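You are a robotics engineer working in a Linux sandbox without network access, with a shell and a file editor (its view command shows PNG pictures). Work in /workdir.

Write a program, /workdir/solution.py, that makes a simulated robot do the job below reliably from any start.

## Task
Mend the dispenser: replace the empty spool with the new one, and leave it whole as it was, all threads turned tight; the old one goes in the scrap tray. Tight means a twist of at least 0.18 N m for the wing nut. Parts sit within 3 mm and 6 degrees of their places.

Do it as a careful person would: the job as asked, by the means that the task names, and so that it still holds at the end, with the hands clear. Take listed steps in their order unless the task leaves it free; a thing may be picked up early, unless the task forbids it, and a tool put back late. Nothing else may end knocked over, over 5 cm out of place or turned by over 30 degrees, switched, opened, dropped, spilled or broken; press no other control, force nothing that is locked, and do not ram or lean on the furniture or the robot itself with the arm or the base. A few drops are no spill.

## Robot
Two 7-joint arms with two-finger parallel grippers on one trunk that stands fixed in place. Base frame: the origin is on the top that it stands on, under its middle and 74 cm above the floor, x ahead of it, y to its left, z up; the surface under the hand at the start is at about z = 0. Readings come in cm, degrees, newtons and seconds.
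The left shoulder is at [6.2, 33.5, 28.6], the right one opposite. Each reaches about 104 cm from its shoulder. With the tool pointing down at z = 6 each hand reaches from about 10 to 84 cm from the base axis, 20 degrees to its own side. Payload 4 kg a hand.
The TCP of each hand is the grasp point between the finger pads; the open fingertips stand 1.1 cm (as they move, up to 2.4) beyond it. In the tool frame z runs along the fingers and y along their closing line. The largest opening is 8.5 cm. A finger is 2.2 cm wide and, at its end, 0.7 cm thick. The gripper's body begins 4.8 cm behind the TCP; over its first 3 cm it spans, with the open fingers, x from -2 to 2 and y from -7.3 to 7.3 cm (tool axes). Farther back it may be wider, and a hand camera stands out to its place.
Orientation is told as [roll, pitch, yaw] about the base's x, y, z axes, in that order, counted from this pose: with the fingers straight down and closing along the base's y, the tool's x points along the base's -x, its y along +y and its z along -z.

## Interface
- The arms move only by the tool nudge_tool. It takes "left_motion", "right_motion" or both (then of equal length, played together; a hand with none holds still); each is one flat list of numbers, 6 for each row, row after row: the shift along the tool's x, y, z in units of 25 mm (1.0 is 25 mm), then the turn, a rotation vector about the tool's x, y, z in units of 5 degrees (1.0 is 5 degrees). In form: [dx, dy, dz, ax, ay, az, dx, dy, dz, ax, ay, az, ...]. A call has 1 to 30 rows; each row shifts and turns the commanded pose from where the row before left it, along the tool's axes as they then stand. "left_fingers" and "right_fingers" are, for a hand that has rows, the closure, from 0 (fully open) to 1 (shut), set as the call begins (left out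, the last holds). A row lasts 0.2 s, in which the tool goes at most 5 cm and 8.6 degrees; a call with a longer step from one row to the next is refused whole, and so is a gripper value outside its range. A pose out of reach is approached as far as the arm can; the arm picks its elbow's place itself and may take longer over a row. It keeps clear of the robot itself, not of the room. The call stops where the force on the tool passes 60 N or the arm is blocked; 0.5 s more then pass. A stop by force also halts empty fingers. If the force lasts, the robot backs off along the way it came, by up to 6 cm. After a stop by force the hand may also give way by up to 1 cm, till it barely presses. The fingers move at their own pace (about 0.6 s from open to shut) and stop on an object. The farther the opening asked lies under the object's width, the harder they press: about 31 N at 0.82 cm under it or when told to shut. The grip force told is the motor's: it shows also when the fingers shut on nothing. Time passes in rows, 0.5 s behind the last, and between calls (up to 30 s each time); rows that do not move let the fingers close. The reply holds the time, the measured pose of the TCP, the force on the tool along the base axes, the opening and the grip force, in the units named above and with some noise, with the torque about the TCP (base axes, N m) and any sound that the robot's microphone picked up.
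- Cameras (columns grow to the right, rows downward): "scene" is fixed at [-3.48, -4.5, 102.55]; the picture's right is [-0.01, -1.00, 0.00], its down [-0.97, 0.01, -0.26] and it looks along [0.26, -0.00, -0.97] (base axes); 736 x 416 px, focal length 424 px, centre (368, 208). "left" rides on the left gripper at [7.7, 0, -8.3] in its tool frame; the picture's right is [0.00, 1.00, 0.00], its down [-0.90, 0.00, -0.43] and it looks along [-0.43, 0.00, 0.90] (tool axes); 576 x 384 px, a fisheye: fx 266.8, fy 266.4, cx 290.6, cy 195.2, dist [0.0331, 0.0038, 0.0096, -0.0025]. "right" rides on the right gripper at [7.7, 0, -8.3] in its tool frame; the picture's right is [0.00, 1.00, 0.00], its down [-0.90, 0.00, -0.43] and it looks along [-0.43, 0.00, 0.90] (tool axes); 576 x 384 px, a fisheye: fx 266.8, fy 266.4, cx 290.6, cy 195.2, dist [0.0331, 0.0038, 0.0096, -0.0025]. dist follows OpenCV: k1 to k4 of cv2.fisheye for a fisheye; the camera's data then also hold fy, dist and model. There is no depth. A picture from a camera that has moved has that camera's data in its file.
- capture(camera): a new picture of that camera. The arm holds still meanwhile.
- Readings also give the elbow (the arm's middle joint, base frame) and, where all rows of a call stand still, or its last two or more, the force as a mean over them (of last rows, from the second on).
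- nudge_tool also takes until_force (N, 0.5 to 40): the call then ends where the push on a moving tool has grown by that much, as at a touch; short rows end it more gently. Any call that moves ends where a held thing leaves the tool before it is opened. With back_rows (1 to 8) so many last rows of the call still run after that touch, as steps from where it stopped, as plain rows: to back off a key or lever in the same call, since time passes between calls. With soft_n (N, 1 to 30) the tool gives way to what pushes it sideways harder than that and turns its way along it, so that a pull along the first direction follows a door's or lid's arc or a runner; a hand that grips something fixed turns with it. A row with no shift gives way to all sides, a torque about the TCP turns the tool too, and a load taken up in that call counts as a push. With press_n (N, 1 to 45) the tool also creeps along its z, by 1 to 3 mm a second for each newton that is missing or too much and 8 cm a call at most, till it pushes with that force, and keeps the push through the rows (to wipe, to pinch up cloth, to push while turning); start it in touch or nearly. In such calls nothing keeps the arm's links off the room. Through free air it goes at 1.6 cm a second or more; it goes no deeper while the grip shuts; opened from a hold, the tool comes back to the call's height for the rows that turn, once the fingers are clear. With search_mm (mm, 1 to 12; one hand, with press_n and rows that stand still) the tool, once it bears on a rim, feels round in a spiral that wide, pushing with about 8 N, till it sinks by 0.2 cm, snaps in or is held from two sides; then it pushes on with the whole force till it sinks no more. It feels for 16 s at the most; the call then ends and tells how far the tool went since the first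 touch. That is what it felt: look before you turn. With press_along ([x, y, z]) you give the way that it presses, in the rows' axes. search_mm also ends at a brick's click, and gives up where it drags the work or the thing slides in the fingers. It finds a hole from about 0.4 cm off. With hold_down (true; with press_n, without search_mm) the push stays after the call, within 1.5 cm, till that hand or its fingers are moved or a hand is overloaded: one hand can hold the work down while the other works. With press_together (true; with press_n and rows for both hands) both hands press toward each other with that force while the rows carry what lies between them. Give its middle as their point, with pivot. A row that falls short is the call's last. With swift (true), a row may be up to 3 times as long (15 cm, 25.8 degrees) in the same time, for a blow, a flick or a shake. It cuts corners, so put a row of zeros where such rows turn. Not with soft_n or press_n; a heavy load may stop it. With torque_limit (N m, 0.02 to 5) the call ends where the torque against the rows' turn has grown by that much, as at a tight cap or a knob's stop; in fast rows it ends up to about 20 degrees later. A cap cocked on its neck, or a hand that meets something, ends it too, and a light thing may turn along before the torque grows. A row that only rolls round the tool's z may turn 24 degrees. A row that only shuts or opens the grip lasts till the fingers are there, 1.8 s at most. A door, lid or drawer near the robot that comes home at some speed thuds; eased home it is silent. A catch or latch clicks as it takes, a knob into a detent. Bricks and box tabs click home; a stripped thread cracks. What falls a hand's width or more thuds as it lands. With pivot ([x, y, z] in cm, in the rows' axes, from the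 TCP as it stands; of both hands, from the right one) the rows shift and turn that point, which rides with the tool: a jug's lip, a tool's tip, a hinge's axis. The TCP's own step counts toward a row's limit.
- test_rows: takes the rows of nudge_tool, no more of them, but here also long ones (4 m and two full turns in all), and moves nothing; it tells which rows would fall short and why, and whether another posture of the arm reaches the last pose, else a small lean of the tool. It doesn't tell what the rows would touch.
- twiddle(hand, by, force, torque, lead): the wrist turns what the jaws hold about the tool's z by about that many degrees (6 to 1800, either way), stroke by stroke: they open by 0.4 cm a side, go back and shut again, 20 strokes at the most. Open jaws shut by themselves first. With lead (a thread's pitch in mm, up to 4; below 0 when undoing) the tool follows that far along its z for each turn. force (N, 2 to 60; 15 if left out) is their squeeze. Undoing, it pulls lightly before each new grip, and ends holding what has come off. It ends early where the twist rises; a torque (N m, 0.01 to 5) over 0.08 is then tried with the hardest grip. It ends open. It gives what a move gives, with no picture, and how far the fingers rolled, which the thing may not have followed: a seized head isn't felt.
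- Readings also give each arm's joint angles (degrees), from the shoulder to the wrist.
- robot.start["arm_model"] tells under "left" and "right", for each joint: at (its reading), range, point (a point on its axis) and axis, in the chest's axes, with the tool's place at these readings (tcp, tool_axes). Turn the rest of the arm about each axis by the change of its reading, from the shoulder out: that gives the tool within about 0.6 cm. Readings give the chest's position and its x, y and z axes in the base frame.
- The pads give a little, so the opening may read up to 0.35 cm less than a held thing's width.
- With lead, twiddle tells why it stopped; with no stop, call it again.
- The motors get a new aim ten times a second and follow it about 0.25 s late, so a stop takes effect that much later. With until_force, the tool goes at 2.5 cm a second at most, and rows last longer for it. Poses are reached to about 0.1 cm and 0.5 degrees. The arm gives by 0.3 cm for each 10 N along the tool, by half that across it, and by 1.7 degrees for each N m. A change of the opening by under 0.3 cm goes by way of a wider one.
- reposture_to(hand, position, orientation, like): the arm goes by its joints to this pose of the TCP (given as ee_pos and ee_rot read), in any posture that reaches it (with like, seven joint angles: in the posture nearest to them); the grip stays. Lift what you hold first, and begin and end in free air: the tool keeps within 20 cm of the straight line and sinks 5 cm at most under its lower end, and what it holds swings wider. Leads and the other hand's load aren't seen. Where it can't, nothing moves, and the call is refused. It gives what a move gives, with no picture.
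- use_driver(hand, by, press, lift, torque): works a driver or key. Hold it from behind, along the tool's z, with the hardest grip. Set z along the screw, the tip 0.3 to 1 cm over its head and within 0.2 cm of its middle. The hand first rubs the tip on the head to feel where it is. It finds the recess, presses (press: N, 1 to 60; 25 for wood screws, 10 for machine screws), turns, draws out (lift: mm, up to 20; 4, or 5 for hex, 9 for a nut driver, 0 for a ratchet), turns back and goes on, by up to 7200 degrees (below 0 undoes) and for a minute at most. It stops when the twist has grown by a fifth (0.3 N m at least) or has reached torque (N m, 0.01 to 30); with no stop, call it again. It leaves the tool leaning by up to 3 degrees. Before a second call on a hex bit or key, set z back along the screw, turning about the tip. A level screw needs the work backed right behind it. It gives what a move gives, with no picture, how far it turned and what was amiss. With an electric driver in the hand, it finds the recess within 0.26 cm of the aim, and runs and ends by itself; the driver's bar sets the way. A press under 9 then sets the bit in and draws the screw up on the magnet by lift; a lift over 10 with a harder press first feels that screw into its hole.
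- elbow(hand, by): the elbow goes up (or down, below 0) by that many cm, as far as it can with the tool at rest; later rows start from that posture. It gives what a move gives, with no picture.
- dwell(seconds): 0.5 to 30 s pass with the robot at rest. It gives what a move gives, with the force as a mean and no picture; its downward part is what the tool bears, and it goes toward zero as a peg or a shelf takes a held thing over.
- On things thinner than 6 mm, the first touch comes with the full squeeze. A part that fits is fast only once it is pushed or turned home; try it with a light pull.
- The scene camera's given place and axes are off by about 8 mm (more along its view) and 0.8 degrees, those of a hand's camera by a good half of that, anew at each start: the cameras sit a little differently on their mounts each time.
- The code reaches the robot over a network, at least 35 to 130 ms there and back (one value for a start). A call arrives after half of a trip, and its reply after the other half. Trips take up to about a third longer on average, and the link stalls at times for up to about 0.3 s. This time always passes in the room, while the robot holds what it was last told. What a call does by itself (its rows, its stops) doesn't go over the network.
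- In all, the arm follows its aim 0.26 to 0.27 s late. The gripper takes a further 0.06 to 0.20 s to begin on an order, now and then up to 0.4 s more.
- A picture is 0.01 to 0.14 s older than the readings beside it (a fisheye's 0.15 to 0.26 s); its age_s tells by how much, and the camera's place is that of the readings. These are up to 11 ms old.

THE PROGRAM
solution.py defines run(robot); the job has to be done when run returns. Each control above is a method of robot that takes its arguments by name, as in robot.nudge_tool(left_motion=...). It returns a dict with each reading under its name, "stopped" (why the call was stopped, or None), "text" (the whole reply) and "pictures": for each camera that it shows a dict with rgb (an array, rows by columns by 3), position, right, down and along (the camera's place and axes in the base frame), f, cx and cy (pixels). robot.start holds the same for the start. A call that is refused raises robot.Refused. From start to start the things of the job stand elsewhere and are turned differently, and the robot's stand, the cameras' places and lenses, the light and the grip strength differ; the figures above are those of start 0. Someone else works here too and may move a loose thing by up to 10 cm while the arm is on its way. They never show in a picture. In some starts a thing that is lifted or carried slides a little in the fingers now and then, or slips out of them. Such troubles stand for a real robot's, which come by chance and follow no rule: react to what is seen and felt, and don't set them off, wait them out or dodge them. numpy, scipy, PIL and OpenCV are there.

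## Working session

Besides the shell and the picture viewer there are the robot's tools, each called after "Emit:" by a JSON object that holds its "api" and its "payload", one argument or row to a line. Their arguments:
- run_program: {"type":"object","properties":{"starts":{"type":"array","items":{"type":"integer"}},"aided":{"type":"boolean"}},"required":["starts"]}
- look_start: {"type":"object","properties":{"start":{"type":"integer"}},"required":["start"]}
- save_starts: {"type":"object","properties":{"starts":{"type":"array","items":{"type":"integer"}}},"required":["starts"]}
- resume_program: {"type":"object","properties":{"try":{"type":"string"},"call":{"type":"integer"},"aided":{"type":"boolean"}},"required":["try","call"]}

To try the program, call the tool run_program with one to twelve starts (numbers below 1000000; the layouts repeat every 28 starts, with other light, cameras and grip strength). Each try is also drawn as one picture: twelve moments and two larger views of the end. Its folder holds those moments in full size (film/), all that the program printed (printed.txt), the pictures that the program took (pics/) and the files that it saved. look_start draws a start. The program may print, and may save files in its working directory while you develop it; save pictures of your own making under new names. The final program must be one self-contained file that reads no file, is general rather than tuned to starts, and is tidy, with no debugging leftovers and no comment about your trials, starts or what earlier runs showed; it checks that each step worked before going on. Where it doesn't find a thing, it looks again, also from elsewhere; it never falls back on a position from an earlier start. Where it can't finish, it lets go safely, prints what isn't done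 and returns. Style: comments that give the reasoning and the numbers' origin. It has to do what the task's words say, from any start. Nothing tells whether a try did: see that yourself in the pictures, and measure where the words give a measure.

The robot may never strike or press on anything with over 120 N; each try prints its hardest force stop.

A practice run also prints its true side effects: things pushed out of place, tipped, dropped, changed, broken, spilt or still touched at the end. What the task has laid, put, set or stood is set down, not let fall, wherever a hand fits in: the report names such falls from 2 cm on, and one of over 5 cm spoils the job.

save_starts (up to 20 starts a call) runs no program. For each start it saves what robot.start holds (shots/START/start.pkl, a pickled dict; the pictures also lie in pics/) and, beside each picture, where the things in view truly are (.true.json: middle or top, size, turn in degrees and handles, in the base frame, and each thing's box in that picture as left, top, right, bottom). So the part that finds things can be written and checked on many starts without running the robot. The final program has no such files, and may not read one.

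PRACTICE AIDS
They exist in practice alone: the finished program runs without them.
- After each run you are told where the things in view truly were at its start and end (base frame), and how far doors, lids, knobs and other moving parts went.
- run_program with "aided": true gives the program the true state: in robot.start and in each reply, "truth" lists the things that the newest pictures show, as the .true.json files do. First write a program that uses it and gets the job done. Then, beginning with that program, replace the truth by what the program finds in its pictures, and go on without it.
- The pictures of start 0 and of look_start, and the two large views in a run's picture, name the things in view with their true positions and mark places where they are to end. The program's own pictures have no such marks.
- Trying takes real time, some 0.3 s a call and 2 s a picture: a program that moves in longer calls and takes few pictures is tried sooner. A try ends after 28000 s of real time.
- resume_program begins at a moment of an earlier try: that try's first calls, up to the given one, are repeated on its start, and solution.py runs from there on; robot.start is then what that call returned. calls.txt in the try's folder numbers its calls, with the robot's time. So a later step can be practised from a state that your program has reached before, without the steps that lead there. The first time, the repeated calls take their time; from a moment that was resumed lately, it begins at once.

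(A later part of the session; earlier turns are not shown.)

```bash
cd /workdir; cat src/f_job.py
```

```text
HIGH = 38.0
LOOSE = (NEW, OLD, DISC, NUT)
PITCH = 0.125
NUT_GRIP = 2.75
Grasp = namedtuple("Grasp", "pose opening neat")


class Job:
    def __init__(self, robot):
        self.robot = robot
        self.arm, self.idle = Arm(robot, "right"), Arm(robot, "left")
        self.bench = Bench([self.arm.shoulder, self.idle.shoulder])
        self.bodies = self.bench.bodies
        self.seats = dict(SEAT)
        self.mount = np.zeros(6)
        self.held = None
        self.sighted = None
        self.lost = None
        self.mistakes = []

    # Moving

    def shape(self, gap):
        points = hand(gap).reshape(-1, 3)
        return points if self.held is None else np.vstack([points, self.held.hull])

    def crowding(self, pose, gap, body):
        room = self.bench.room(pose.p + hand(gap).reshape(-1, 3) @ pose.R.T, body.part, body.bottom)
        return np.sum(np.maximum(1.5 - room, 0) ** 2)

    def cleared(self, pose, shape):
        while pose.p[2] < HIGH and (self.arm.span(pose) < SPAN[0] or self.bench.room(pose.p + shape @ pose.R.T).min() < 1.2):
            pose = pose.raised(0.5)
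        return pose

    def make_way(self, place):
        idle = self.idle
        y = min(place[1] + 38, idle.shoulder[1] + 30)
        if idle.p[1] < y - 4:
            across = max(y - idle.shoulder[1], -28)
            aside = at(idle.shoulder + [math.sqrt(35**2 - across**2), across, 0], HIGH)
            idle.go(idle.pose._replace(p=at(idle.p, HIGH)), Pose(aside, idle.yaw_for(aside, idle.twist)), step=3.6)

    def travel(self, goal, gap=None):
        self.make_way(goal.p)
        arm, shape = self.arm, self.shape(max(self.arm.gap, gap or 0))
        way = arm.path(arm.pose, goal, 2.0 if self.held else 3.0, 8.4)
        way = [arm.pose] + way
        heights = maximum_filter1d([self.cleared(pose, shape).p[2] for pose in way], 3)
        stops = [pose._replace(p=at(pose.p, z)) for pose, z in zip(way, heights)]
        arm.go(*stops, goal, step=2.4 if self.held else 3.6, still=2, gap=gap)
        self.check_hold()

    def rise(self, z):
        self.arm.go(self.arm.pose.raised(max(0, z - self.arm.pose.p[2])), step=1.5)
        self.check_hold()

    def check_hold(self):
        if self.held and self.arm.gap < 1.3:
            raise Trouble(f"the {self.held.part.name} slipped out")

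    def yaws(self, place):
        return [self.arm.yaw_for(place, twist) for twist in range(-110, 111, 10)]

    def choose(self, options):
        """options: (cost, pose, anything)"""
        arm = self.arm
        options = [(cost + ((pose.yaw - arm.yaw_for(pose.p, 0)) / 100) ** 2 + abs(pose.tilt) / 10, pose, rest)
                   for cost, pose, rest in options
                   if SPAN[0] < arm.span(pose) < SPAN[1] and abs(pose.yaw - arm.yaw_for(pose.p, 0)) <= 120]
        for _, pose, rest in sorted(options, key=lambda option: option[0])[:12]:
            if arm.reaches(pose):
                return pose, rest
        raise Trouble("no pose of the hand reaches the place")

    # Looking

    def look(self):
        arm = self.arm
        picture = self.robot.capture(camera=arm.side)["pictures"][arm.side]
        return View(picture, self.mount, arm.p + hand(arm.gap)[:6] @ arm.R.T)

    def past_hand(self, view):
        return view.without([self.arm.pose.carry(self.held)]) if self.held else view

    def look_from(self, place, twist):
        gap = None if self.held else OPEN
        pose = Pose(place, self.arm.yaw_for(place, twist), self.arm.pose.tilt if self.held else 0)
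        self.travel(self.cleared(pose, self.shape(gap or self.arm.gap)), gap)
        return self.past_hand(self.look())

    def twists(self, *twists):
        return twists if self.arm.twist < 0 else twists[::-1]

    def in_reach(self, place):
        return 10 < apart(place, self.arm.shoulder) < 70 and -12 < place[0] < WALL - 12 and apart(place, (0, 0)) > 10

    def others(self, part):
        return [body for other, body in self.bodies.items() if other in LOOSE and other is not part]

    def could_be(self, part, spots):
        if part in (OLD, DISC, NUT):
            return self.bench.room(spots, part) > 0.5
        return np.ones(len(spots), bool)

    def candidates(self, view, part, centre, radius):
        matches = []
        if part in LOOSE:
            matches.append(sweep(view, resting(part, at(self.bodies[FOOT].p, self.seats[part])), 0.3))
            view = view.without(self.others(part))
        for tile in at(centre, 0) + 6 * lattice(radius // 6):
            if apart(tile, centre) > radius + 3 or not self.in_reach(tile):
                continue
            floor = self.bench.floor(tile) if part in LOOSE else 0
            spots = at(tile, floor + part.height / 2) + 0.5 * lattice(7)
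            spots = spots[self.could_be(part, spots)]
            if len(spots) and view.hints(part, spots):
                matches += [sweep(view, resting(part, at(tile, floor), lean), 3.2) for lean in part.leans]
        found = []
        for score, body in sorted(matches, key=lambda match: -match.score):
            new = all(math.dist(body.middle, other.middle) > 3 for other in found)
            if score > 0.6 * part.least and new and self.plausible([view], body):
                found.append(body)
        return found[:3]

    def plausible(self, views, body):
        if not tinted(views, body):
            return False
        if body.part is STACK or self.bench.on_spindle(body):
            return True
        return self.bench.amid_table(body) and self.could_be(body.part, body.middle[None])[0]

    def inspect(self, guess):
        part = guess.part
        views = [self.look_from(at(guess.middle, guess.top + 3 + part.width), twist) for twist in self.twists(-75, 0, 75)]
        if part in LOOSE and self.bench.on_spindle(guess):
            starts = [sweep(view, guess, 0.3) for view in views]
        else:
            views = [view.without(self.others(part)) for view in views]
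            starts = [sweep(view, resting(part, at(guess.middle, guess.bottom), lean), 4) for view in views for lean in part.leans]
        give = [0.5, 0.5, 0.4, 6, 6, 10] if part in LOOSE else [1, 1, 0, 0, 0, 5]
        starts = sorted(starts, key=lambda match: -match.score)
        score, body = best(fit(views, start.body, give, reaches=(4, 3, 2)) for start in starts[:6])
        if score < part.least or not self.plausible(views, body):
            return None
        self.bodies[part] = self.steadied(body)
        self.bench.survey(views)
        return self.bodies[part]

    def steadied(self, body):
        if body.lean > 90 and body.part is not NUT:
            body = body.rotated(turned(180 * body.R[:, 0]))
        if body.lean > 12:
            return body
        if self.bench.on_spindle(body):
            floor = self.seats[body.part]
        else:
            floor = self.bench.floor(body.middle) if body.part in LOOSE else 0
        z = floor if abs(body.p[2] - floor) < 0.6 else body.p[2]
        return resting(body.part, at(body.middle, z), (0, body.heading))

    def lookouts(self, centre):
        places = [at(centre, 18), at(centre, 32)] + [at(centre + 22 * way, 22) for way in spokes(6)]
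        for place in filter(self.in_reach, places):
            for twist in self.twists(-85, 85):
                view = self.look_from(place, twist)
                if FOOT in self.bodies:
                    self.bench.survey([view])
                yield view, place, place[2] + 6

    def guesses(self, part, centre, first):
        tried = []
        for view, place, radius in chain(first, self.lookouts(centre)):
            for guess in self.candidates(view, part, place, radius):
                if all(math.dist(guess.middle, p) > 2 for p in tried + self.mistakes):
                    tried.append(guess.middle)
                    yield guess
        raise Trouble(f"the {part.name} is nowhere to be seen")

    def find(self, part, centre, first=()):
        return next(filter(None, map(self.inspect, self.guesses(part, centre, first))))

    def recheck(self, view, body):
        score, seen = best([slide(view, body, 1.2), sweep(view, body, 1.2)])
        score, seen = fit([view], seen, [0.4, 0.4, 0, 0, 0, 8])
        return seen if score >= body.part.least and tinted([view], seen) else None

    # Survey

    def survey(self):
        arm = self.arm
        arm.go(arm.pose.raised(max(0, HIGH - arm.pose.p[2])), gap=OPEN)
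        arm.go(Pose(arm.pose.p, arm.yaw_for(arm.pose.p, 0)), still=2)
        ahead = at(arm.shoulder + [28, 0, 0], HIGH)
        scene = self.robot.capture(camera="scene")["pictures"]["scene"]
        overview = (View(scene, np.zeros(6)), ahead, 60)
        for guess in self.guesses(STACK, ahead, [overview, (self.look(), arm.p, 42)]):
            views = [self.look_from(at(guess.p, 32), twist) for twist in self.twists(-85, 0, 85)]
            self.mount[:] = 0
            if axis := self.calibrate(views, np.mean([slide(view, guess, 6).body.p for view in views], axis=0)):
                break
        self.bodies.update({part: resting(part, at(axis, SEAT.get(part, 0))) for part in (FOOT, OLD, DISC, NUT)})
        self.bench.survey(views)
        close = [self.look_from(at(axis, z), twist) for twist, z in zip(self.twists(-90, 0, 90), (15, 21, 15))]
        if not (axis := self.calibrate(views + close, axis)):
            raise Trouble("the dispenser does not look as it should")
        self.move_dispenser(axis)
        self.bench.survey(close)
        eye = resting(EYE, at(axis, 4.4) + [POST, 0, 0], (90, 0)).rotated(turned(90 * UP))
        self.bodies[FOOT] = resting(FOOT, at(axis, 0), (0, bearing_of(close, eye, at(axis, 0))))
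        self.bodies[NUT] = resting(NUT, at(axis, SEAT[NUT]), (0, bearing_of(close, self.bodies[NUT], at(axis, 0))))
        for part in (TRAY, NEW):
            self.find(part, at(axis, 0), [(view, at(axis, 0), 42) for view in views] + [overview])

    def calibrate(self, views, axis):
        for model, reaches in ((FOOT, (16, 8, 4)), (STACK, (4, 3, 2))):
            score, body = fit(views, resting(model, at(axis, 0)), [1, 1, 0, 0, 0, 0], reaches=reaches, mount=self.mount)
            axis = tuple(body.p[:2])
        return axis if score >= STACK.least and tinted(views, body) else None

    def move_dispenser(self, place):
        by = at(place, 0) - self.bodies[FOOT].p
        for part in [part for part, body in self.bodies.items() if part is FOOT or self.bench.on_spindle(body)]:
            self.bodies[part] = self.bodies[part].shifted(by)

    def check_dispenser(self, view):
        was = self.bodies[FOOT]
        seen = self.recheck(self.past_hand(view), was)
        now = seen or self.find(FOOT, was.p)
        self.bodies[FOOT] = was
        if apart(now.p, was.p) > 0.12:
            self.move_dispenser(now.p)
        return seen is not None

    # Taking

    def grasp(self, body, yaw, tilt, tips=False):
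        part, R = body.part, Pose(None, yaw, tilt).R
        upright = body.lean < 20
        level = {NUT: 1.55 if tips else 0.55, DISC: 0.6}.get(part, 5.1 if upright else 2.9)
        point = body.p + level * body.R[:, 2]
        width = 4.4 if tips else part.width
        tip = fingertip(width)
        p = point + (1.1 - tip) * R[:, 2]
        lowest = p[2] + tip * R[2, 2] - 1.1 * abs(R[2, 0])
        p[2] += max(0, body.bottom + (0.3 if upright else 0.15) - lowest)
        opening = min(OPEN, max(4.2, 2 * np.abs((body.hull - point) @ R[:, 1]).max() + 1.6))
        return Pose(p, yaw, tilt), opening

    def grasps(self, body):
        part = body.part
        for yaw in self.yaws(body.middle) if body.lean < 20 and part is not NUT else self.yaws_along(body):
            across = Pose(None, yaw).R[:, 1]
            tips = part is NUT and abs(across @ body.R[:, 0]) > 0.7
            skew = math.degrees(math.asin(min(1, abs(across @ body.R[:, 2]))))
            if part is NUT:
                skew = max(skew, abs(wrap(yaw - body.heading, 90)))
            lean = self.lean_seen(body, yaw)
            for tilt in (0, 10, 20, 30, 45, -30, -45) if body.lean > 20 else (0, 8, 16, 24, 35, 45):
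                pose, opening = self.grasp(body, yaw, tilt, tips)
                stands = min(abs(tilt - each) for each in lean) <= (77 if part is NUT else 60)
                neat = body.lean < 20 and not tips and skew < 20 and tilt <= (0 if part is NUT else 24)
                neat = neat and self.delivers(part, pose.p[2] - body.bottom, tilt)
                cost = self.crowding(pose, opening, body) + (skew / 10) ** 2 + 6 * (not neat) + 12 * (not stands)
                if body.lean > 20 and stands:
                    cost += abs(abs(tilt) - 45) / 5
                yield cost, pose, (opening, tips, neat)

    def delivers(self, part, height, tilt):
        goal = at(self.bodies[TRAY].p, FLOORS[TRAY]) if part is OLD else at(self.bodies[FOOT].p, SEAT[part])
        return part is NUT or self.arm.span(Pose(goal + height * UP, self.arm.yaw_for(goal, 0), tilt)) > SPAN[0] + 1

    def yaws_along(self, body):
        way = body.R[:, 0] if body.lean < 20 else np.cross(np.cross(UP, body.R[:, 2]), UP)
        heading, middle = math.degrees(math.atan2(way[1], way[0])), self.arm.yaw_for(body.middle, 0)
        quarters = range(0, 360, 90 if body.lean < 20 else 180)
        return [middle + wrap(heading + quarter + skew - middle) for quarter in quarters for skew in (0, -15, 15, -30, 30)]

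    @staticmethod
    def lean_seen(body, yaw):
        axis = body.R[:, 2]
        lean = math.degrees(math.atan2(axis @ Pose(None, yaw).R[:, 0], axis[2]))
        return [lean] if body.part is NUT else [lean, wrap(lean + 180)]

    def hover(self, pose, gap, top):
        lowest = (pose.p + hand(gap)[:2].reshape(-1, 3) @ pose.R.T)[:, 2].min()
        return pose.raised(top + 1.5 - lowest)

    def approach(self, part):
        for _ in range(4):
            if self.lost is not None:
                self.find(part, self.lost)
                self.lost = None
            body = self.bodies[part]
            pose, (opening, tips, neat) = self.choose(self.grasps(body))
            seated = self.bench.on_spindle(body)
            self.travel(self.hover(pose, opening, max(body.top, SPINDLE * seated)), opening)
            view = self.look()
            if seated and not self.check_dispenser(view):
                continue
            seen = self.recheck(view, self.bodies[part])
            if seen is None:
                self.lost = body.middle
                continue
            if seated or abs(pose.tilt) > 25 and apart(seen.middle, body.middle) < 1:
                seen = self.bodies[part]
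            self.bodies[part] = seen
            if abs(wrap(seen.heading - body.heading, 180)) < 25:
                return self.grasp(seen, pose.yaw, pose.tilt, tips)[0], opening, neat
        raise Trouble(f"the {part.name} is not where it seemed to be")

    def pick(self, part):
        arm = self.arm
        pose, opening, neat = self.approach(part)
        body, above = self.bodies[part], arm.pose.p[2]
        arm.go(pose._replace(p=at(pose.p, above)))
        arm.settle()
        if arm.feel(above - pose.p[2], 6) and arm.p[2] > pose.p[2] + 0.4:
            raise Trouble(f"the fingers met something on the way down to the {part.name}")
        arm.grip(0)
        if arm.gap < 1.3:
            self.mistakes.append(body.middle)
            raise Trouble(f"the fingers missed the {part.name}")
        neat = neat and abs(arm.gap - part.width) < 0.45
        held = arm.takes(body)
        held = held.shifted([0, -held.middle[1], 0])
        if part is NUT and self.bench.on_spindle(body):
            self.unscrew()
        elif part is not OLD:
            self.sighted = self.in_hand(self.look(), held)
        self.held = held
        del self.bodies[part]
        self.rise(arm.pose.p[2] + (SPINDLE + 1.3 - body.p[2] if self.bench.on_spindle(body) else 2))
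        return neat

    def fetch(self, part):
        for _ in range(4):
            if self.pick(part):
                return
            self.park()
            if not self.inspect(self.bodies[part]):
                self.lost = self.bodies[part].middle
        raise Trouble(f"the {part.name} cannot be taken upright")

    # Putting

    def placing(self, place, yaw, tilt):
        pose = Pose(np.zeros(3), yaw, tilt)
        body = pose.carry(self.held)
        return pose._replace(p=body.put(place).p - body.p)

    def upright_tilts(self):
        return [-lean for lean in self.lean_seen(Pose(np.zeros(3), 0).carry(self.held), 0)]

    def opening(self):
        return min(OPEN, self.arm.gap + 1.6)

    def placings(self, place, tilts):
        for yaw in self.yaws(place):
            for cost, tilt in tilts:
                pose = self.placing(place, yaw, tilt)
                yield cost + self.crowding(pose, self.opening(), pose.carry(self.held)), pose, None

    def release(self, body):
        arm, opening = self.arm, self.opening()
        arm.grip(opening)
        self.held, self.bodies[body.part] = None, body
        self.rise(self.hover(arm.pose, opening, max(body.top, SPINDLE * self.bench.on_spindle(body))).p[2])

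    def set_down(self, place):
        arm = self.arm
        tilts = [(0, np.clip(tilt, -58, 55)) for tilt in self.upright_tilts() if abs(tilt) < 78] + [(20, arm.pose.tilt)]
        pose, _ = self.choose(self.placings(place, tilts))
        self.travel(pose.raised(3))
        if not arm.feel(4) or arm.p[2] > pose.p[2] + 1:
            self.check_hold()
            raise Trouble(f"the {self.held.part.name} did not come down where it should")
        self.check_hold()
        self.release(self.steadied(arm.pose.carry(self.held)))

    def park(self):
        axis = self.bodies[FOOT].p
        spots = np.vstack([axis + r * spokes(36) for r in (13, 16, 19, 22, 26)])
        spots = spots[[27 < apart(spot, self.arm.shoulder) < 60 for spot in spots]]
        merit = np.minimum(self.bench.room(spots), 9) - 0.1 * np.linalg.norm(spots - axis, axis=1)
        self.set_down(spots[merit.argmax()])

    def scrap(self):
        tray = self.bodies[TRAY]
        view = self.look_from(at(tray.p, 16), 0)
        self.bodies[TRAY] = self.recheck(view, tray) or self.find(TRAY, tray.p)
        self.set_down(at(self.bodies[TRAY].p, FLOORS[TRAY]))
        self.confirm(OLD)

    def confirm(self, part):
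        self.arm.go(self.arm.pose, still=1)
        seen = self.recheck(self.look(), self.bodies[part])
        if seen is None:
            raise Trouble(f"the {part.name} is not where it was put")
        return seen

    def over_spindle(self, yaw=None):
        arm, part = self.arm, self.held.part
        for _ in range(3):
            axis = self.bodies[FOOT].p
            tilt = min(self.upright_tilts(), key=abs)
            if yaw is None:
                pose, _ = self.choose(self.placings(at(axis, SEAT[part]), [(0, tilt)]))
            else:
                pose = Pose(None, yaw, 0)
            self.travel(self.placing(at(axis, SPINDLE + 1), pose.yaw, pose.tilt))
            view = self.look()
            if self.check_dispenser(view):
                break
        else:
            raise Trouble("the dispenser is not where it seemed to be")
        if self.sighted and (now := self.in_hand(view, self.sighted)):
            self.held, self.sighted = self.held.shifted(now.p - self.sighted.p), now
        arm.go(self.placing(at(self.bodies[FOOT].p, SPINDLE + 0.6), pose.yaw, pose.tilt))
        arm.settle()
        self.check_hold()

    def in_hand(self, view, held):
        arm = self.arm
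        score, seen = fit([view], arm.carries(held), [0.3, 0, 0.3, 0, 0, 10 * (held.part is NUT)], arm.R, (8, 4, 2))
        return arm.takes(seen) if score > 0.7 * held.part.least else None

    def height_held(self):
        return self.arm.carries(self.held).p[2]

    def thread(self):
        arm, part = self.arm, self.held.part
        self.over_spindle()
        for _ in range(2):
            if self.height_held() > SEAT[part] + 0.9:
                arm.follow([arm.pose] * 3, press_n=8, search_mm=5, press_along=[float(v) for v in -arm.R[2]])
                self.check_hold()
        if not arm.feel(1.2) or abs(self.height_held() - SEAT[part]) > 0.9:
            self.check_hold()
            raise Trouble(f"the {part.name} does not go down the spindle")
        self.release(resting(part, at(self.bodies[FOOT].p, SEAT[part])))
        self.confirm(part)

    # The thread

    def nut_pose(self, by):
        level = np.clip(self.seats[NUT] + PITCH * by / 360, SEAT[NUT], SPINDLE)
        return Pose(at(self.bodies[FOOT].p, level + NUT_GRIP), self.arm.pose.yaw + by)

    def turn_nut(self, by, limit):
        arm, before = self.arm, self.arm.pose.yaw
        free = arm.move(self.nut_pose(by), torque_limit=limit)
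        self.seats[NUT] = np.clip(self.seats[NUT] + PITCH * (arm.pose.yaw - before) / 360, SEAT[NUT], SPINDLE)
        return free

    def regrip(self, by):
        arm = self.arm
        arm.grip(5.6)
        arm.go(self.nut_pose(0)._replace(yaw=arm.pose.yaw + by), turn=12)
        arm.settle()
        arm.grip(0)
        if abs(arm.gap - NUT.width) > 0.45:
            raise Trouble("the fingers missed the hub of the wing nut")

    def engaged(self):
        arm, pose = self.arm, self.arm.pose
        arm.move(pose.raised(0.3), still=3)
        pull = -arm.read("force")[2]
        if arm.gap < 1.3:
            raise Trouble("the wing nut slipped out")
        if pull > 2.5:
            arm.go(pose)
        return pull > 2.5

    def unscrew(self):
        arm, free = self.arm, True
        for _ in range(18):
            if (self.seats[NUT] > SPINDLE - 0.1 or not free) and not self.engaged():
                self.seats[NUT] = SPINDLE
                return
            if not free:
                raise Trouble("the wing nut is stuck")
            if arm.twist > 60:
                self.regrip(-180)
            free = self.turn_nut(min(180, 100 - arm.twist), 0.4 if self.seats[NUT] < SEAT[NUT] + 0.05 else 0.25)
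        raise Trouble("the wing nut does not come off")

    def screw_on(self):
        arm = self.arm
        self.over_spindle(arm.yaw_for(self.bodies[FOOT].p, 90))
        if not arm.feel(1.5) or abs(self.height_held() - SPINDLE) > 0.55:
            raise Trouble("the wing nut did not meet the tip of the spindle")
        self.check_hold()
        for stroke in range(4):
            if stroke:
                self.regrip(180)
            arm.go(arm.pose._replace(yaw=arm.pose.yaw - 180), press_n=5, torque_limit=0.25)
            if self.engaged():
                break
        else:
            raise Trouble("the wing nut does not take the thread")
        self.held, self.seats[NUT] = None, SPINDLE - PITCH / 2
        for _ in range(16):
            self.regrip(180)
            if not self.turn_nut(-180, 0.14):
                if self.seats[NUT] > SEAT[NUT] + 0.2:
                    raise Trouble("the wing nut binds before it is down")
                return self.tighten()
        raise Trouble("the wing nut never comes down")

    def tighten(self):
        arm = self.arm
        self.seats[NUT] = SEAT[NUT]
        if arm.twist < -40:
            self.regrip(180)
        twists = []
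        while len(twists) < 14 and sum(twist > 0.3 for twist in twists) < 2:
            arm.go(self.nut_pose(-5))
            twists.append(arm.read("torque")[2])
        if sum(twist > 0.22 for twist in twists) < 2:
            raise Trouble("the wing nut does not come tight")
        self.release(resting(NUT, at(self.bodies[FOOT].p, SEAT[NUT]), (0, arm.pose.yaw)))

    # The whole

    def recover(self, part):
        arm = self.arm
        arm.resync()
        if self.held and arm.gap > 1.3 and arm.move(arm.pose.raised(3), until_force=8):
            return
        self.lost, self.held = at(arm.p, 0), None
        self.bodies.pop(part, None)
        arm.grip(max(5.6, self.opening()))
        arm.move(arm.pose.raised(5))

    def shift(self, part, put):
        self.mistakes = []
        for _ in range(6):
            try:
                if not self.held:
                    self.fetch(part)
                return put()
            except (Trouble, self.robot.Refused) as trouble:
                print(f"{part.name}: {trouble}")
                self.recover(part)
        raise Trouble(f"gave up on the {part.name}")

    def leave(self):
        arm = self.arm
        if self.held:
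            try:
                self.park()
            except (Trouble, self.robot.Refused):
                arm.feel(arm.pose.p[2])
                arm.grip(self.opening())
        arm.move(arm.pose.raised(max(0, 30 - arm.pose.p[2])))


STACK = Part("dispenser", 10.2, 13.0, 0.4, FOOT.drums + [(r, low + SEAT[part], high + SEAT[part]) for part in (OLD, DISC) for r, low, high in part.drums],
             [(0.44, 10.13), (0.9, 10.13)], tint=("red", 0.2, 1))


def run(robot):
    job = Job(robot)
    steps = [("find the dispenser, the new spool and the scrap tray", job.survey),
             ("take the wing nut off", lambda: job.shift(NUT, job.park)),
             ("take the brake disc off", lambda: job.shift(DISC, job.park)),
             ("put the empty spool in the scrap tray", lambda: job.shift(OLD, job.scrap)),
             ("put the new spool on", lambda: job.shift(NEW, job.thread)),
             ("put the brake disc back", lambda: job.shift(DISC, job.thread)),
             ("screw the wing nut on and tighten it", lambda: job.shift(NUT, job.screw_on))]
    for number, (_, step) in enumerate(steps):
        try:
            step()
        except (Trouble, robot.Refused) as trouble:
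            print(f"Stopped: {trouble}. Not done:", "; ".join(name for name, _ in steps[number:]))
            break
    else:
        print("The dispenser is mended.")
    job.leave()
```

```bash
cd /workdir; cat src/z_debug.py src/z_exp.py src/build.sh dev/ed.py dev/lg.sh dev/sh.py dev/off.py
```

```text
# ---------------- development hooks (not part of the final program) ----------------
import pickle as _pk, os as _os, re as _re, time as _time, traceback as _tb
_CUT = 150; _LOG = open('log.txt', 'w'); _SHOTS = []; _LAST = {}; _TRUTH = {}; _DEPTH = [0]
_m = _re.search(r'start(\d+)', _os.getcwd()); START = int(_m.group(1)) if _m else -1
_SHORT = {'dispenser foot': 'F', 'brake disc': 'D', 'wing nut': 'N', 'empty spool': 'E', 'spool': 'S', 'scrap tray': 'T'}
_NAME = {FOOT: 'dispenser foot', DISC: 'brake disc', NUT: 'wing nut', OLD: 'empty spool', NEW: 'spool', TRAY: 'scrap tray', STACK: 'dispenser foot'}
def note(*a): print(' ' * _DEPTH[0] + ' '.join(str(x) for x in a), file=_LOG, flush=True)
def _f(v, n=2): return ' '.join(f'{x:.{n}f}' for x in v)
def _truth(r):
    out = []
    for t in r.get('truth', []) or []:
        if t['name'] in _SHORT and 'centre' in t:
            _TRUTH[t['name']] = t
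            s = f"{_SHORT[t['name']]}({_f(t['centre'], 1)} y{t['yaw']:.0f} t{t['tilt']})"
            if _LAST.get(t['name']) != s: out.append(s); _LAST[t['name']] = s
    return ' '.join(out)
def _show(x):
    if isinstance(x, Body):
        t = _TRUTH.get(_NAME.get(x.part))
        e = f" err {_f((x.middle - t['centre'])[:2])} tz {t['centre'][2]} ty {t['yaw']} tt {t['tilt']}" if t else ''
        return f"<{x.part.name} {_f(x.middle)} h{x.heading:.0f} l{x.lean:.0f}{e}>"
    if isinstance(x, Part): return x.name
    if isinstance(x, Pose): return f"P[{_f(x.p, 1)} y{x.yaw:.0f} t{x.tilt:.0f}]"
    if isinstance(x, Match): return f"{x.score:.2f}{_show(x.body)}"
    if isinstance(x, View): return f"v{getattr(x, 'picture').get('_n', 's')}"
    if isinstance(x, np.ndarray): return '[' + _f(x.ravel()[:6], 1) + ']'
    if isinstance(x, (list, tuple)): return '(' + ', '.join(_show(y) for y in x[:4]) + ')'
    if isinstance(x, float): return f'{x:.2f}'
    return str(x)[:30] if isinstance(x, (int, str, bool, type(None), np.bool_)) else type(x).__name__
def _wrap(cls, name, enter=True):
    f = getattr(cls, name)
    def g(self, *a, **k):
        if enter: note('>', name, *map(_show, a))
        _DEPTH[0] += 1; t = _time.process_time()
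        try: r = f(self, *a, **k)
        except Exception as e:
            _DEPTH[0] -= 1; note('!', name, repr(e)[:150]); raise
        _DEPTH[0] -= 1
        if r is not None or not enter: note('<', name, *([] if enter else map(_show, a)), '=', _show(r), f'[{_time.process_time() - t:.1f}s]')
        return r
    setattr(cls, name, g)
for _n in 'survey inspect find pick park scrap over_spindle thread unscrew screw_on tighten recover shift set_down'.split(): _wrap(Job, _n)
for _n in 'calibrate choose candidates recheck check_dispenser engaged in_hand'.split(): _wrap(Job, _n, False)
_fit = fit
def fit(views, body, *a, **k):
    r = _fit(views, body, *a, **k)
    note('fit', _show(views), _show(r), f'share {max(v.share(r.body) for v in views):.2f}', _f(k['mount']) if 'mount' in k else '')
    return r
_look = Job.look
def _look2(self):
    v = _look(self); a = self.arm; v.picture['_n'] = len(_SHOTS); _SHOTS.append(1)
    with open('shots.pkl', 'ab') as f:
        _pk.dump(dict(pic=v.picture, p=a.p, R=a.R, gap=a.gap, truth=self.robot.shot.get('truth'), mount=self.mount.copy(), tag=''), f)
    return v
Job.look = _look2
class _Spy:
    def __init__(self, robot): self._r = robot; self.calls = 0; self.job = None; _truth(robot.start)
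    def __getattr__(self, n): return getattr(self._r, n)
    def capture(self, **k):
        self.shot = self._r.capture(**k); self.calls += 1; note('pic', len(_SHOTS), _truth(self.shot)); return self.shot
    def nudge_tool(self, **k):
        r = self._r.nudge_tool(**k); self.calls += 1
        s = 'left' if 'left_motion' in k else 'right'
        ex = [l for l in r['text'].split('\n') if not l.startswith(('left_', 'right_', 'chest', 'clock', 'right joints', 'left joints', 'stops so far'))]
        q = r[s + '_joint angles']; o = {a[:5]: (round(b, 2) if isinstance(b, float) else b) for a, b in k.items() if 'motion' not in a}
        _tr = _truth(r); j = _JOB[0]; tt = _TRUTH.get(_NAME.get(j.held.part)) if j and j.held and s == 'right' else None
        if tt:
            R = Rotation.from_euler("xyz", r['right_ee_rot'], degrees=True).as_matrix() @ TOOL_DOWN
            ex.insert(0, 'dH[' + _f(R.T @ (np.array(tt['centre']) - r['right_ee_pos']) - j.held.middle, 2) + ']')
        note(f"{r['clock']:.0f} {s[0]} n{len(k[s + '_motion']) // 6} {o or ''} p {_f(r[s + '_ee_pos'])} r {_f(r[s + '_ee_rot'], 1)} F {_f(r[s + '_force'], 1)} Tz {r[s + '_torque'][2]} gap {r[s + '_finger_gap']} q7 {q[6]:.0f} el {_f(r[s + '_elbow'], 0)}", _tr, *[e.replace('(right hand)', '').split('; the commanded')[0][:_CUT] for e in ex])
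        return r
_JOB = [None]; _init = Job.__init__
def _init2(self, robot): _init(self, robot); _JOB[0] = self
Job.__init__ = _init2
_leave = Job.leave
def _leave2(self):
    b = self.bench; cv2.imwrite('bench.png', np.clip(128 + 12 * b.depth, 0, 255).astype(np.uint8)[::-1, ::-1]); _leave(self)
Job.leave = _leave2
_run = run
def run(robot):
    try: _run(_Spy(robot))
    except Exception: note(_tb.format_exc()); raise

_CUT = 400
def run(robot):
    robot = _Spy(robot)
    job = Job(robot); arm = job.arm
    home = arm.pose
    print(home)
    down = lambda: [float(v) for v in -arm.R[2]]
    def t(r=None):
        robot.capture(camera='right')
    for name, off, opt in [('search8', (0.15, 0.15), dict(press_n=8, search_mm=5)),
                           ('search8', (-0.25, -0.2), dict(press_n=8, search_mm=5)),
                           ('soft', (0.15, 0.15), dict(press_n=6, soft_n=2)),
                           ('softrows', (-0.15, 0.15), dict(soft_n=1.5)),
                           ('press', (0.15, -0.15), dict(press_n=8))]:
        note('====', name, off)
        try:
            start = home._replace(p=home.p + [off[0], off[1], -0.6])
            arm.go(start); arm.settle()
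            if name == 'softrows':
                arm.move(start.raised(-8.3), step=0.4, **opt); arm.resync()
            else:
                for _ in range(2):
                    arm.follow([arm.pose] * (3 if 'search' in name else 30), press_along=down(), **opt)
            arm.move(arm.pose._replace(p=at(arm.pose.p, home.p[2])), step=0.8)
            arm.go(home)
        except Exception as e:
            note('EXC', repr(e))
#!/bin/bash
cd /workdir/src; cat a_head.py b_parts.py c_vision.py d_arm.py e_bench.py f_job.py "$@" > ../solution.py; python -m py_compile ../solution.py && wc -l ../solution.py; rm -rf ../__pycache__
def sub(f, a, b):
    f = f'/workdir/src/{f}.py'; s = open(f).read(); assert s.count(a) == 1, (s.count(a), f, a); open(f, 'w').write(s.replace(a, b))
def cut(f, a, b, new):
    f = f'/workdir/src/{f}.py'; s = open(f).read(); i = s.index(a); j = s.index(b, i); open(f, 'w').write(s[:i] + new + s[j:])
#!/bin/bash
# lg.sh RUN START FROM_PATTERN N [occurrence]
f=/workdir/runs/$(printf %03d $1)_start$2/log.txt
l=$(grep -n -- "$3" $f | sed -n "${5:-1}p" | cut -d: -f1)
tail -n +$l $f | grep -v "pic [0-9]* *$\|< check_disp\|< recheck.*<dispenser\|fit (v[0-9]*) 0.[5-9].<dispenser" | head -n $4 | sed 's/ el [-0-9]* [-0-9]* [-0-9]* / /; s/the force on the tool changed by as much as was asked/FORCE/; s/stopped in row/stop/; s/the torque grew by the amount asked/TORQUE/; s/^ *//; s/wing nut/nut/g' | cut -c1-${W:-190}
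import pickle, sys, glob, numpy as np
from PIL import Image, ImageDraw
def load(run):
    if str(run).isdigit(): run = glob.glob(f'/workdir/runs/{int(run):03d}_*')[0]
    out = []
    with open(run + '/shots.pkl', 'rb') as f:
        while True:
            try: out.append(pickle.load(f))
            except EOFError: return out
def sheet(ims, labels, cols, scale=1.0, out='/tmp/m.png'):
    ims = [Image.fromarray(np.ascontiguousarray(i)) for i in ims]
    ims = [i.resize((int(i.width*scale), int(i.height*scale)), Image.LANCZOS) for i in ims]
    w = max(i.width for i in ims); h = max(i.height for i in ims)
    m = Image.new('RGB', (w*cols, h*((len(ims)+cols-1)//cols)))
    for k, i in enumerate(ims):
        ImageDraw.Draw(i).text((3, 3), str(labels[k]), fill=(255, 255, 0))
        m.paste(i, ((k % cols)*w, (k//cols)*h))
    m.save(out)
import sys; sys.path.insert(0,'/workdir/dev')
from sh import *
from layouts import truths
import time, types
def prog():
    m=types.ModuleType('prog'); sys.modules['prog']=m
    exec(''.join(open(f'/workdir/src/{n}.py').read() for n in 'a_head b_parts c_vision d_arm e_bench f_job'.split()), m.__dict__); return {k:v for k,v in m.__dict__.items() if not k.startswith('__')}
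class Fake:
    def __init__(s,n): s.start=pickle.load(open(f'/workdir/shots/{n}/start.pkl','rb'))
def tr(s,name):
    t=[t for t in s['truth'] or [] if t['name']==name and 'centre' in t]
    return t[0] if t else None
```

```bash
cd /workdir; ls runs | tail -30; ls runs/023_start7; cat runs/023_start*/printed.txt | head -80
```

```text
016_start177
016_start37
016_start65
016_start9
016_start93
017_start4
018_start4
019_start0
019_start5
020_start0
020_start26
021_start0
022_start0
022_start1
022_start2
022_start26
022_start3
022_start5
023_start1
023_start10
023_start12
023_start15
023_start21
023_start26
023_start4
023_start5
023_start6
023_start7
023_start8
023_start9
bench.png
calls.txt
film
film.png
log.txt
pics
printed.txt
shots.pkl
solution.py
The dispenser is mended.
brake disc: stopped in row 22 (right hand): the held thing left the tool; the commanded pose is now the measured one
The dispenser is mended.
The dispenser is mended.
The dispenser is mended.
new spool: stopped in row 9 (right hand): the held thing left the tool; the commanded pose is now the measured one
new spool: stopped in row 9 (right hand): the held thing left the tool; the commanded pose is now the measured one
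The dispenser is mended.
The dispenser is mended.
The dispenser is mended.
wing nut: stopped in row 20 (right hand): the held thing left the tool; the commanded pose is now the measured one
The dispenser is mended.
wing nut: the wing nut does not take the thread
The dispenser is mended.
wing nut: the wing nut did not meet the tip of the spindle
wing nut: the wing nut did not meet the tip of the spindle
wing nut: the wing nut did not meet the tip of the spindle
wing nut: the wing nut did not meet the tip of the spindle
wing nut: the wing nut did not meet the tip of the spindle
wing nut: the wing nut did not meet the tip of the spindle
Stopped: gave up on the wing nut. Not done: screw the wing nut on and tighten it
wing nut: the wing nut binds before it is down
The dispenser is mended.
wing nut: the fingers missed the hub of the wing nut
wing nut: no pose of the hand reaches the place
wing nut: the wing nut did not meet the tip of the spindle
wing nut: the wing nut did not meet the tip of the spindle
wing nut: the wing nut did not meet the tip of the spindle
wing nut: the wing nut did not meet the tip of the spindle
Stopped: gave up on the wing nut. Not done: screw the wing nut on and tighten it
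```

```bash
cd /workdir; dev/lg.sh 23 8 "> screw_on" 70
```

```text
> screw_on
> over_spindle -129.20
393 r n19  p 29.37 -52.01 13.48 r -0.2 0.0 -129.3 F 0.1 -0.5 0.1 Tz 0.01 gap 1.7 q7 47 N(29.4 -52.0 11.9 y-129 t1) dH[-0.00 0.02 0.02]
fit (v29) 0.40<nut 29.16 -52.25 11.60 h53 l0 err -0.24 -0.25 tz 11.9 ty -129.0 tt 1> share 0.00 
< in_hand v29 <nut -0.08 -0.00 1.62 h-3 l180 err -29.48 52.00 tz 11.9 ty -129.0 tt 1> = <nut -0.32 -0.00 1.88 h-2 l180 err -29.72 52.00 tz 11.9 ty -129.0 tt 1> [0.1s]
394 r n1  p 29.45 -51.77 13.37 r -0.2 -0.1 -129.3 F 0.4 -0.1 0.2 Tz 0.03 gap 1.7 q7 47 N(29.5 -51.8 11.8 y-129 t1) dH[0.22 0.06 -0.25]
395 r n2  p 29.45 -51.93 13.26 r -0.2 0.0 -129.3 F 0.9 0.0 0.6 Tz -0.01 gap 1.7 q7 47 N(29.5 -51.9 11.7 y-129 t1) dH[0.27 0.03 -0.26]
397 r n9 {'until': 4} p 29.54 -51.87 12.48 r -0.2 0.0 -129.3 F -0.4 -0.8 -1.3 Tz 0.0 gap 1.7 q7 45 N(29.5 -51.9 10.9 y-129 t1) dH[0.16 -0.01 -0.24] stop 6 : FORCE
402 r n22 {'press': 5, 'torqu': 0.25} p 29.33 -52.00 12.34 r 0.0 0.3 50.5 F -4.2 -3.0 5.5 Tz 0.03 gap 1.7 q7 -96 N(29.3 -52.0 10.8 y51 t0) dH[0.22 0.02 -0.28]
404 r n4  p 29.33 -52.00 12.34 r -0.1 0.3 50.5 F -2.9 -3.3 -2.5 Tz -0.01 gap 1.7 q7 -96  dH[0.22 0.03 -0.28]
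< engaged = False [0.0s]
406 r n3 {'right': 0.34} p 29.33 -52.00 12.34 r -0.2 0.3 50.4 F 0.8 -0.8 0.6 Tz 0.02 gap 5.62 q7 -96  dH[0.22 0.03 -0.28]
410 r n16  p 29.42 -51.81 12.33 r 0.1 0.2 -129.1 F 0.0 0.4 0.0 Tz 0.02 gap 5.62 q7 50  dH[-0.02 0.02 -0.29]
410 r n2  p 29.38 -51.99 12.41 r 0.1 0.2 -129.3 F 0.2 0.4 0.5 Tz 0.0 gap 5.62 q7 50  dH[0.15 -0.06 -0.21]
411 r n2  p 29.36 -51.96 12.54 r 0.1 0.2 -129.3 F 0.1 -0.2 0.4 Tz 0.0 gap 5.62 q7 50  dH[0.14 -0.02 -0.08]
413 r n3 {'right': 1.0} p 29.36 -51.97 12.53 r 0.1 0.2 -129.3 F -0.7 -0.2 -0.2 Tz 0.02 gap 1.71 q7 50  dH[0.14 -0.03 -0.09]
418 r n22 {'press': 5, 'torqu': 0.25} p 29.26 -52.07 12.47 r -0.2 -0.1 50.8 F -3.2 -0.9 3.0 Tz 0.02 gap 1.71 q7 -92 N(29.3 -52.0 10.8 y-129 t0) dH[0.13 0.02 -0.15]
420 r n4  p 29.26 -52.07 12.47 r -0.2 -0.1 50.6 F -1.1 -2.6 0.8 Tz 0.03 gap 1.71 q7 -93  dH[0.13 0.02 -0.15]
< engaged = False [0.0s]
421 r n3 {'right': 0.34} p 29.34 -51.98 12.54 r 0.3 -0.2 50.6 F -0.9 -0.9 -0.5 Tz 0.03 gap 5.64 q7 -93  dH[0.26 0.01 -0.08]
425 r n16  p 29.31 -51.93 12.42 r 0.0 0.1 -129.0 F 0.5 0.8 -1.3 Tz -0.02 gap 5.64 q7 57  dH[0.15 0.04 -0.20]
426 r n2  p 29.30 -52.06 12.51 r 0.0 0.1 -129.1 F -0.5 0.1 -0.2 Tz 0.01 gap 5.64 q7 57  dH[0.25 -0.04 -0.11]
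428 r n3 {'right': 1.0} p 29.28 -52.05 12.50 r 0.0 0.1 -129.1 F -0.7 -0.6 0.7 Tz -0.01 gap 1.72 q7 57 D(29.4 -52.0 8.5 y-75 t0) dH[0.26 -0.02 -0.12]
433 r n22 {'press': 5, 'torqu': 0.25} p 29.34 -52.01 12.46 r -0.1 -0.4 51.0 F 0.5 3.2 5.5 Tz 0.01 gap 1.72 q7 -89 N(29.3 -52.0 10.7 y51 t0) dH[0.24 0.04 -0.06]
434 r n4  p 29.34 -52.01 12.46 r -0.1 -0.4 50.9 F 1.8 2.1 0.6 Tz -0.01 gap 1.72 q7 -89  dH[0.24 0.04 -0.06]
< engaged = False [0.0s]
436 r n3 {'right': 0.34} p 29.24 -52.06 12.54 r 0.4 -0.5 50.9 F 0.0 0.5 -0.4 Tz 0.03 gap 5.65 q7 -88  dH[0.14 -0.02 0.02]
440 r n16  p 29.21 -52.06 12.48 r -0.4 -0.3 -128.9 F 0.2 0.4 -0.7 Tz 0.0 gap 5.65 q7 62  dH[0.32 0.04 -0.04]
441 r n2  p 29.36 -52.07 12.47 r -0.5 -0.3 -129.1 F 0.4 0.6 0.0 Tz -0.01 gap 5.65 q7 62  dH[0.24 -0.08 -0.05]
442 r n3 {'right': 1.0} p 29.32 -52.03 12.47 r -0.6 -0.3 -129.1 F -2.1 0.6 0.5 Tz 0.0 gap 1.72 q7 62  dH[0.23 -0.02 -0.05]
448 r n22 {'press': 5, 'torqu': 0.25} p 29.33 -52.00 12.37 r 0.4 0.2 51.2 F -3.0 4.5 5.5 Tz 0.0 gap 1.72 q7 -87 N(29.3 -52.0 10.6 y-128 t0) dH[0.22 0.01 -0.05]
449 r n4  p 29.32 -52.00 12.38 r 0.1 0.2 51.2 F 0.8 1.8 -4.0 Tz 0.0 gap 1.72 q7 -87  dH[0.22 0.01 -0.04]
450 r n1  p 29.32 -52.00 12.38 r 0.0 0.2 51.2 F 1.1 1.7 1.9 Tz -0.04 gap 1.72 q7 -87  dH[0.22 0.02 -0.04]
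< engaged = True [0.0s]
451 r n3 {'right': 0.34} p 29.29 -52.12 12.18 r 0.0 0.2 50.7 F 0.9 0.1 0.4 Tz -0.01 gap 5.66 q7 -87 
455 r n16  p 29.26 -52.08 12.34 r 0.3 -0.1 -129.0 F 0.7 0.2 0.4 Tz 0.02 gap 5.66 q7 66 
456 r n2  p 29.31 -52.00 12.45 r 0.3 -0.1 -129.0 F -0.1 -0.4 -0.6 Tz -0.05 gap 5.66 q7 65 
458 r n3 {'right': 1.0} p 29.30 -52.01 12.51 r 0.3 -0.1 -129.0 F -0.1 0.1 0.0 Tz 0.01 gap 1.74 q7 66 
463 r n22 {'torqu': 0.14} p 29.32 -52.02 12.45 r 0.0 0.1 50.9 F -2.6 2.8 1.0 Tz 0.01 gap 1.74 q7 -86 N(29.3 -52.0 10.6 y52 t0)
464 r n3 {'right': 0.34} p 29.41 -52.07 12.36 r 0.0 0.1 50.9 F 0.2 0.2 0.3 Tz -0.01 gap 5.62 q7 -86 
468 r n15  p 29.42 -52.06 12.41 r 0.3 -0.2 -128.8 F -0.6 0.0 0.4 Tz 0.0 gap 5.62 q7 66 
469 r n2  p 29.22 -52.07 12.39 r 0.3 -0.2 -129.1 F 0.0 -0.5 -0.2 Tz -0.02 gap 5.62 q7 66 
470 r n2  p 29.40 -52.09 12.51 r 0.3 -0.2 -129.1 F -0.5 -0.4 -0.4 Tz -0.01 gap 5.62 q7 66 
471 r n2  p 29.31 -52.02 12.40 r 0.3 -0.2 -129.1 F 0.4 0.0 0.1 Tz 0.0 gap 5.62 q7 66 
473 r n3 {'right': 1.0} p 29.31 -52.02 12.40 r 0.4 -0.2 -129.1 F -0.8 -0.1 -0.5 Tz -0.03 gap 1.73 q7 66 
478 r n22 {'torqu': 0.14} p 29.32 -52.00 12.34 r 0.1 0.1 51.2 F 0.7 -0.1 -2.4 Tz -0.01 gap 1.73 q7 -87 F(29.3 -52.0 4.9 y-76 t0) S(29.3 -51.9 5.0 y-66 t0) D(29.3 -52.0 8.5 y-75 t0) N(29.3 -5
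481 r n3 {'right': 0.34} p 29.29 -51.97 12.39 r -0.4 0.2 51.2 F -0.1 -0.7 -0.4 Tz -0.01 gap 5.65 q7 -87 
484 r n15  p 29.30 -51.94 12.49 r 0.4 0.2 -128.6 F -0.2 1.0 -0.4 Tz 0.0 gap 5.65 q7 66 
485 r n2  p 29.20 -51.97 12.37 r 0.3 0.2 -128.9 F 0.5 -0.3 1.3 Tz -0.02 gap 5.65 q7 66 
486 r n2  p 29.39 -52.02 12.39 r 0.3 0.2 -128.9 F -0.8 0.2 0.0 Tz 0.01 gap 5.65 q7 66 
488 r n3 {'right': 1.0} p 29.34 -51.98 12.39 r 0.2 0.2 -128.9 F -2.0 2.7 -0.1 Tz -0.01 gap 1.74 q7 66 
493 r n22 {'torqu': 0.14} p 29.31 -52.01 12.32 r 0.0 0.1 50.9 F -3.2 2.8 0.8 Tz 0.07 gap 1.74 q7 -86 S(29.3 -52.0 5.0 y-66 t0) D(29.4 -52.0 8.5 y-75 t0) N(29.3 -52.0 10.4 y52 t0)
496 r n3 {'right': 0.34} p 29.31 -52.01 12.31 r 0.0 0.1 50.8 F 0.3 -0.2 -0.7 Tz -0.02 gap 5.66 q7 -86 
499 r n15  p 29.53 -52.03 12.35 r 0.4 -0.1 -129.0 F 0.2 -0.3 0.3 Tz -0.02 gap 5.66 q7 66 
500 r n2  p 29.37 -52.04 12.37 r 0.4 -0.1 -129.0 F 0.2 0.5 -0.1 Tz -0.01 gap 5.66 q7 67 
502 r n3 {'right': 1.0} p 29.33 -51.99 12.37 r 0.2 -0.1 -129.0 F -2.7 2.1 0.8 Tz -0.04 gap 1.72 q7 67 
507 r n22 {'torqu': 0.14} p 29.32 -52.01 12.32 r -0.1 0.0 50.8 F 1.1 2.4 -0.4 Tz 0.05 gap 1.72 q7 -85 N(29.3 -52.0 10.4 y-129 t0)
508 r n3 {'right': 0.34} p 29.33 -52.04 12.41 r -0.2 0.0 51.2 F 0.1 -1.0 -0.1 Tz -0.01 gap 5.63 q7 -85 
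512 r n15  p 29.35 -52.02 12.40 r 0.3 -0.1 -128.8 F -0.5 0.6 -0.5 Tz 0.0 gap 5.63 q7 67 
514 r n3 {'right': 1.0} p 29.28 -51.99 12.39 r 0.2 -0.1 -128.9 F -1.3 0.9 0.7 Tz 0.04 gap 1.73 q7 67 
518 r n22 {'torqu': 0.14} p 29.36 -51.97 12.33 r -0.1 0.0 50.8 F -2.1 1.9 0.7 Tz 0.03 gap 1.73 q7 -85 N(29.3 -52.0 10.3 y51 t0)
520 r n3 {'right': 0.34} p 29.38 -52.07 12.37 r -0.2 0.0 51.1 F 0.6 -0.4 -0.1 Tz -0.01 gap 5.65 q7 -85 
524 r n15  p 29.31 -51.95 12.40 r 0.4 -0.1 -128.9 F -0.4 -1.4 -0.4 Tz 0.0 gap 5.65 q7 68 
525 r n2  p 29.34 -51.99 12.21 r 0.4 -0.1 -129.1 F -0.4 0.3 -0.5 Tz -0.01 gap 5.65 q7 67 
526 r n3 {'right': 1.0} p 29.32 -51.98 12.22 r 0.4 -0.1 -129.1 F -0.2 0.8 0.2 Tz 0.0 gap 1.74 q7 67 
531 r n22 {'torqu': 0.14} p 29.29 -52.00 12.16 r -0.3 -0.2 51.2 F 1.7 2.3 0.1 Tz 0.03 gap 1.74 q7 -84 N(29.3 -52.0 10.3 y-128 t0)
533 r n3 {'right': 0.34} p 29.26 -52.03 12.29 r -0.3 0.0 51.1 F 0.6 -0.7 -0.6 Tz 0.01 gap 5.63 q7 -84 
537 r n15  p 29.27 -52.21 12.20 r 0.1 0.0 -128.5 F 0.3 0.1 -0.4 Tz 0.04 gap 5.63 q7 69 
538 r n2  p 29.32 -52.08 12.05 r 0.0 0.0 -128.8 F -0.4 0.8 1.5 Tz 0.02 gap 5.63 q7 68 
539 r n3 {'right': 1.0} p 29.28 -52.05 12.14 r 0.0 0.0 -128.8 F -1.6 2.3 0.4 Tz 0.03 gap 1.73 q7 68 
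```

```bash
cd /workdir; for d in runs/02[23]_start*; do echo "== $d: $(awk '/> screw_on/{f=1} f&&/engaged/{printf "%s ", $4}' $d/log.txt)  | S: $(awk '/> shift new spool/{exit} {print}' $d/log.txt | grep -o 'S([-0-9. ]* y' | awk '{print $1,$2}' | uniq | tr '\n' ' ') || $(awk '/> shift new spool/{f=1} /> over_spindle/{if(f)exit} f{print}' $d/log.txt | grep -o 'S([-0-9. ]* y' | awk '{print $1,$2}' | uniq | head -3| tr '\n' ' ')"; done
```

```text
== runs/022_start0: True   | S:  || S(11.9 -19.1 
== runs/022_start1:   | S:  || 
== runs/022_start2: True   | S:  || S(41.9 -21.8 
== runs/022_start26:   | S:  || 
== runs/022_start3: True   | S:  || S(39.9 -13.7 
== runs/022_start5:   | S:  || 
== runs/023_start1: True   | S:  || S(7.8 -66.4 
== runs/023_start10: True   | S:  || S(24.2 -60.7 S(24.1 -60.6 
== runs/023_start12: False True   | S:  || S(20.8 -19.4 S(20.8 -19.5 
== runs/023_start15: True   | S:  || S(13.4 -63.2 
== runs/023_start21: True   | S:  || S(25.0 -62.9 S(24.9 -63.1 
== runs/023_start26: True   | S:  || S(11.6 -74.0 S(11.7 -73.9 
== runs/023_start4: True   | S:  || S(21.0 -9.3 S(20.9 -9.3 
== runs/023_start5: True   | S:  || S(18.4 -75.6 
== runs/023_start6: False False False False True True True False True   | S:  || S(26.3 -80.2 
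== runs/023_start7:   | S:  || S(38.6 -21.7 S(38.6 -21.8 
== runs/023_start8: False False False True True False True   | S:  || S(13.2 -63.6 
== runs/023_start9: False   | S:  || S(39.0 -11.4 S(38.9 -11.4 
```

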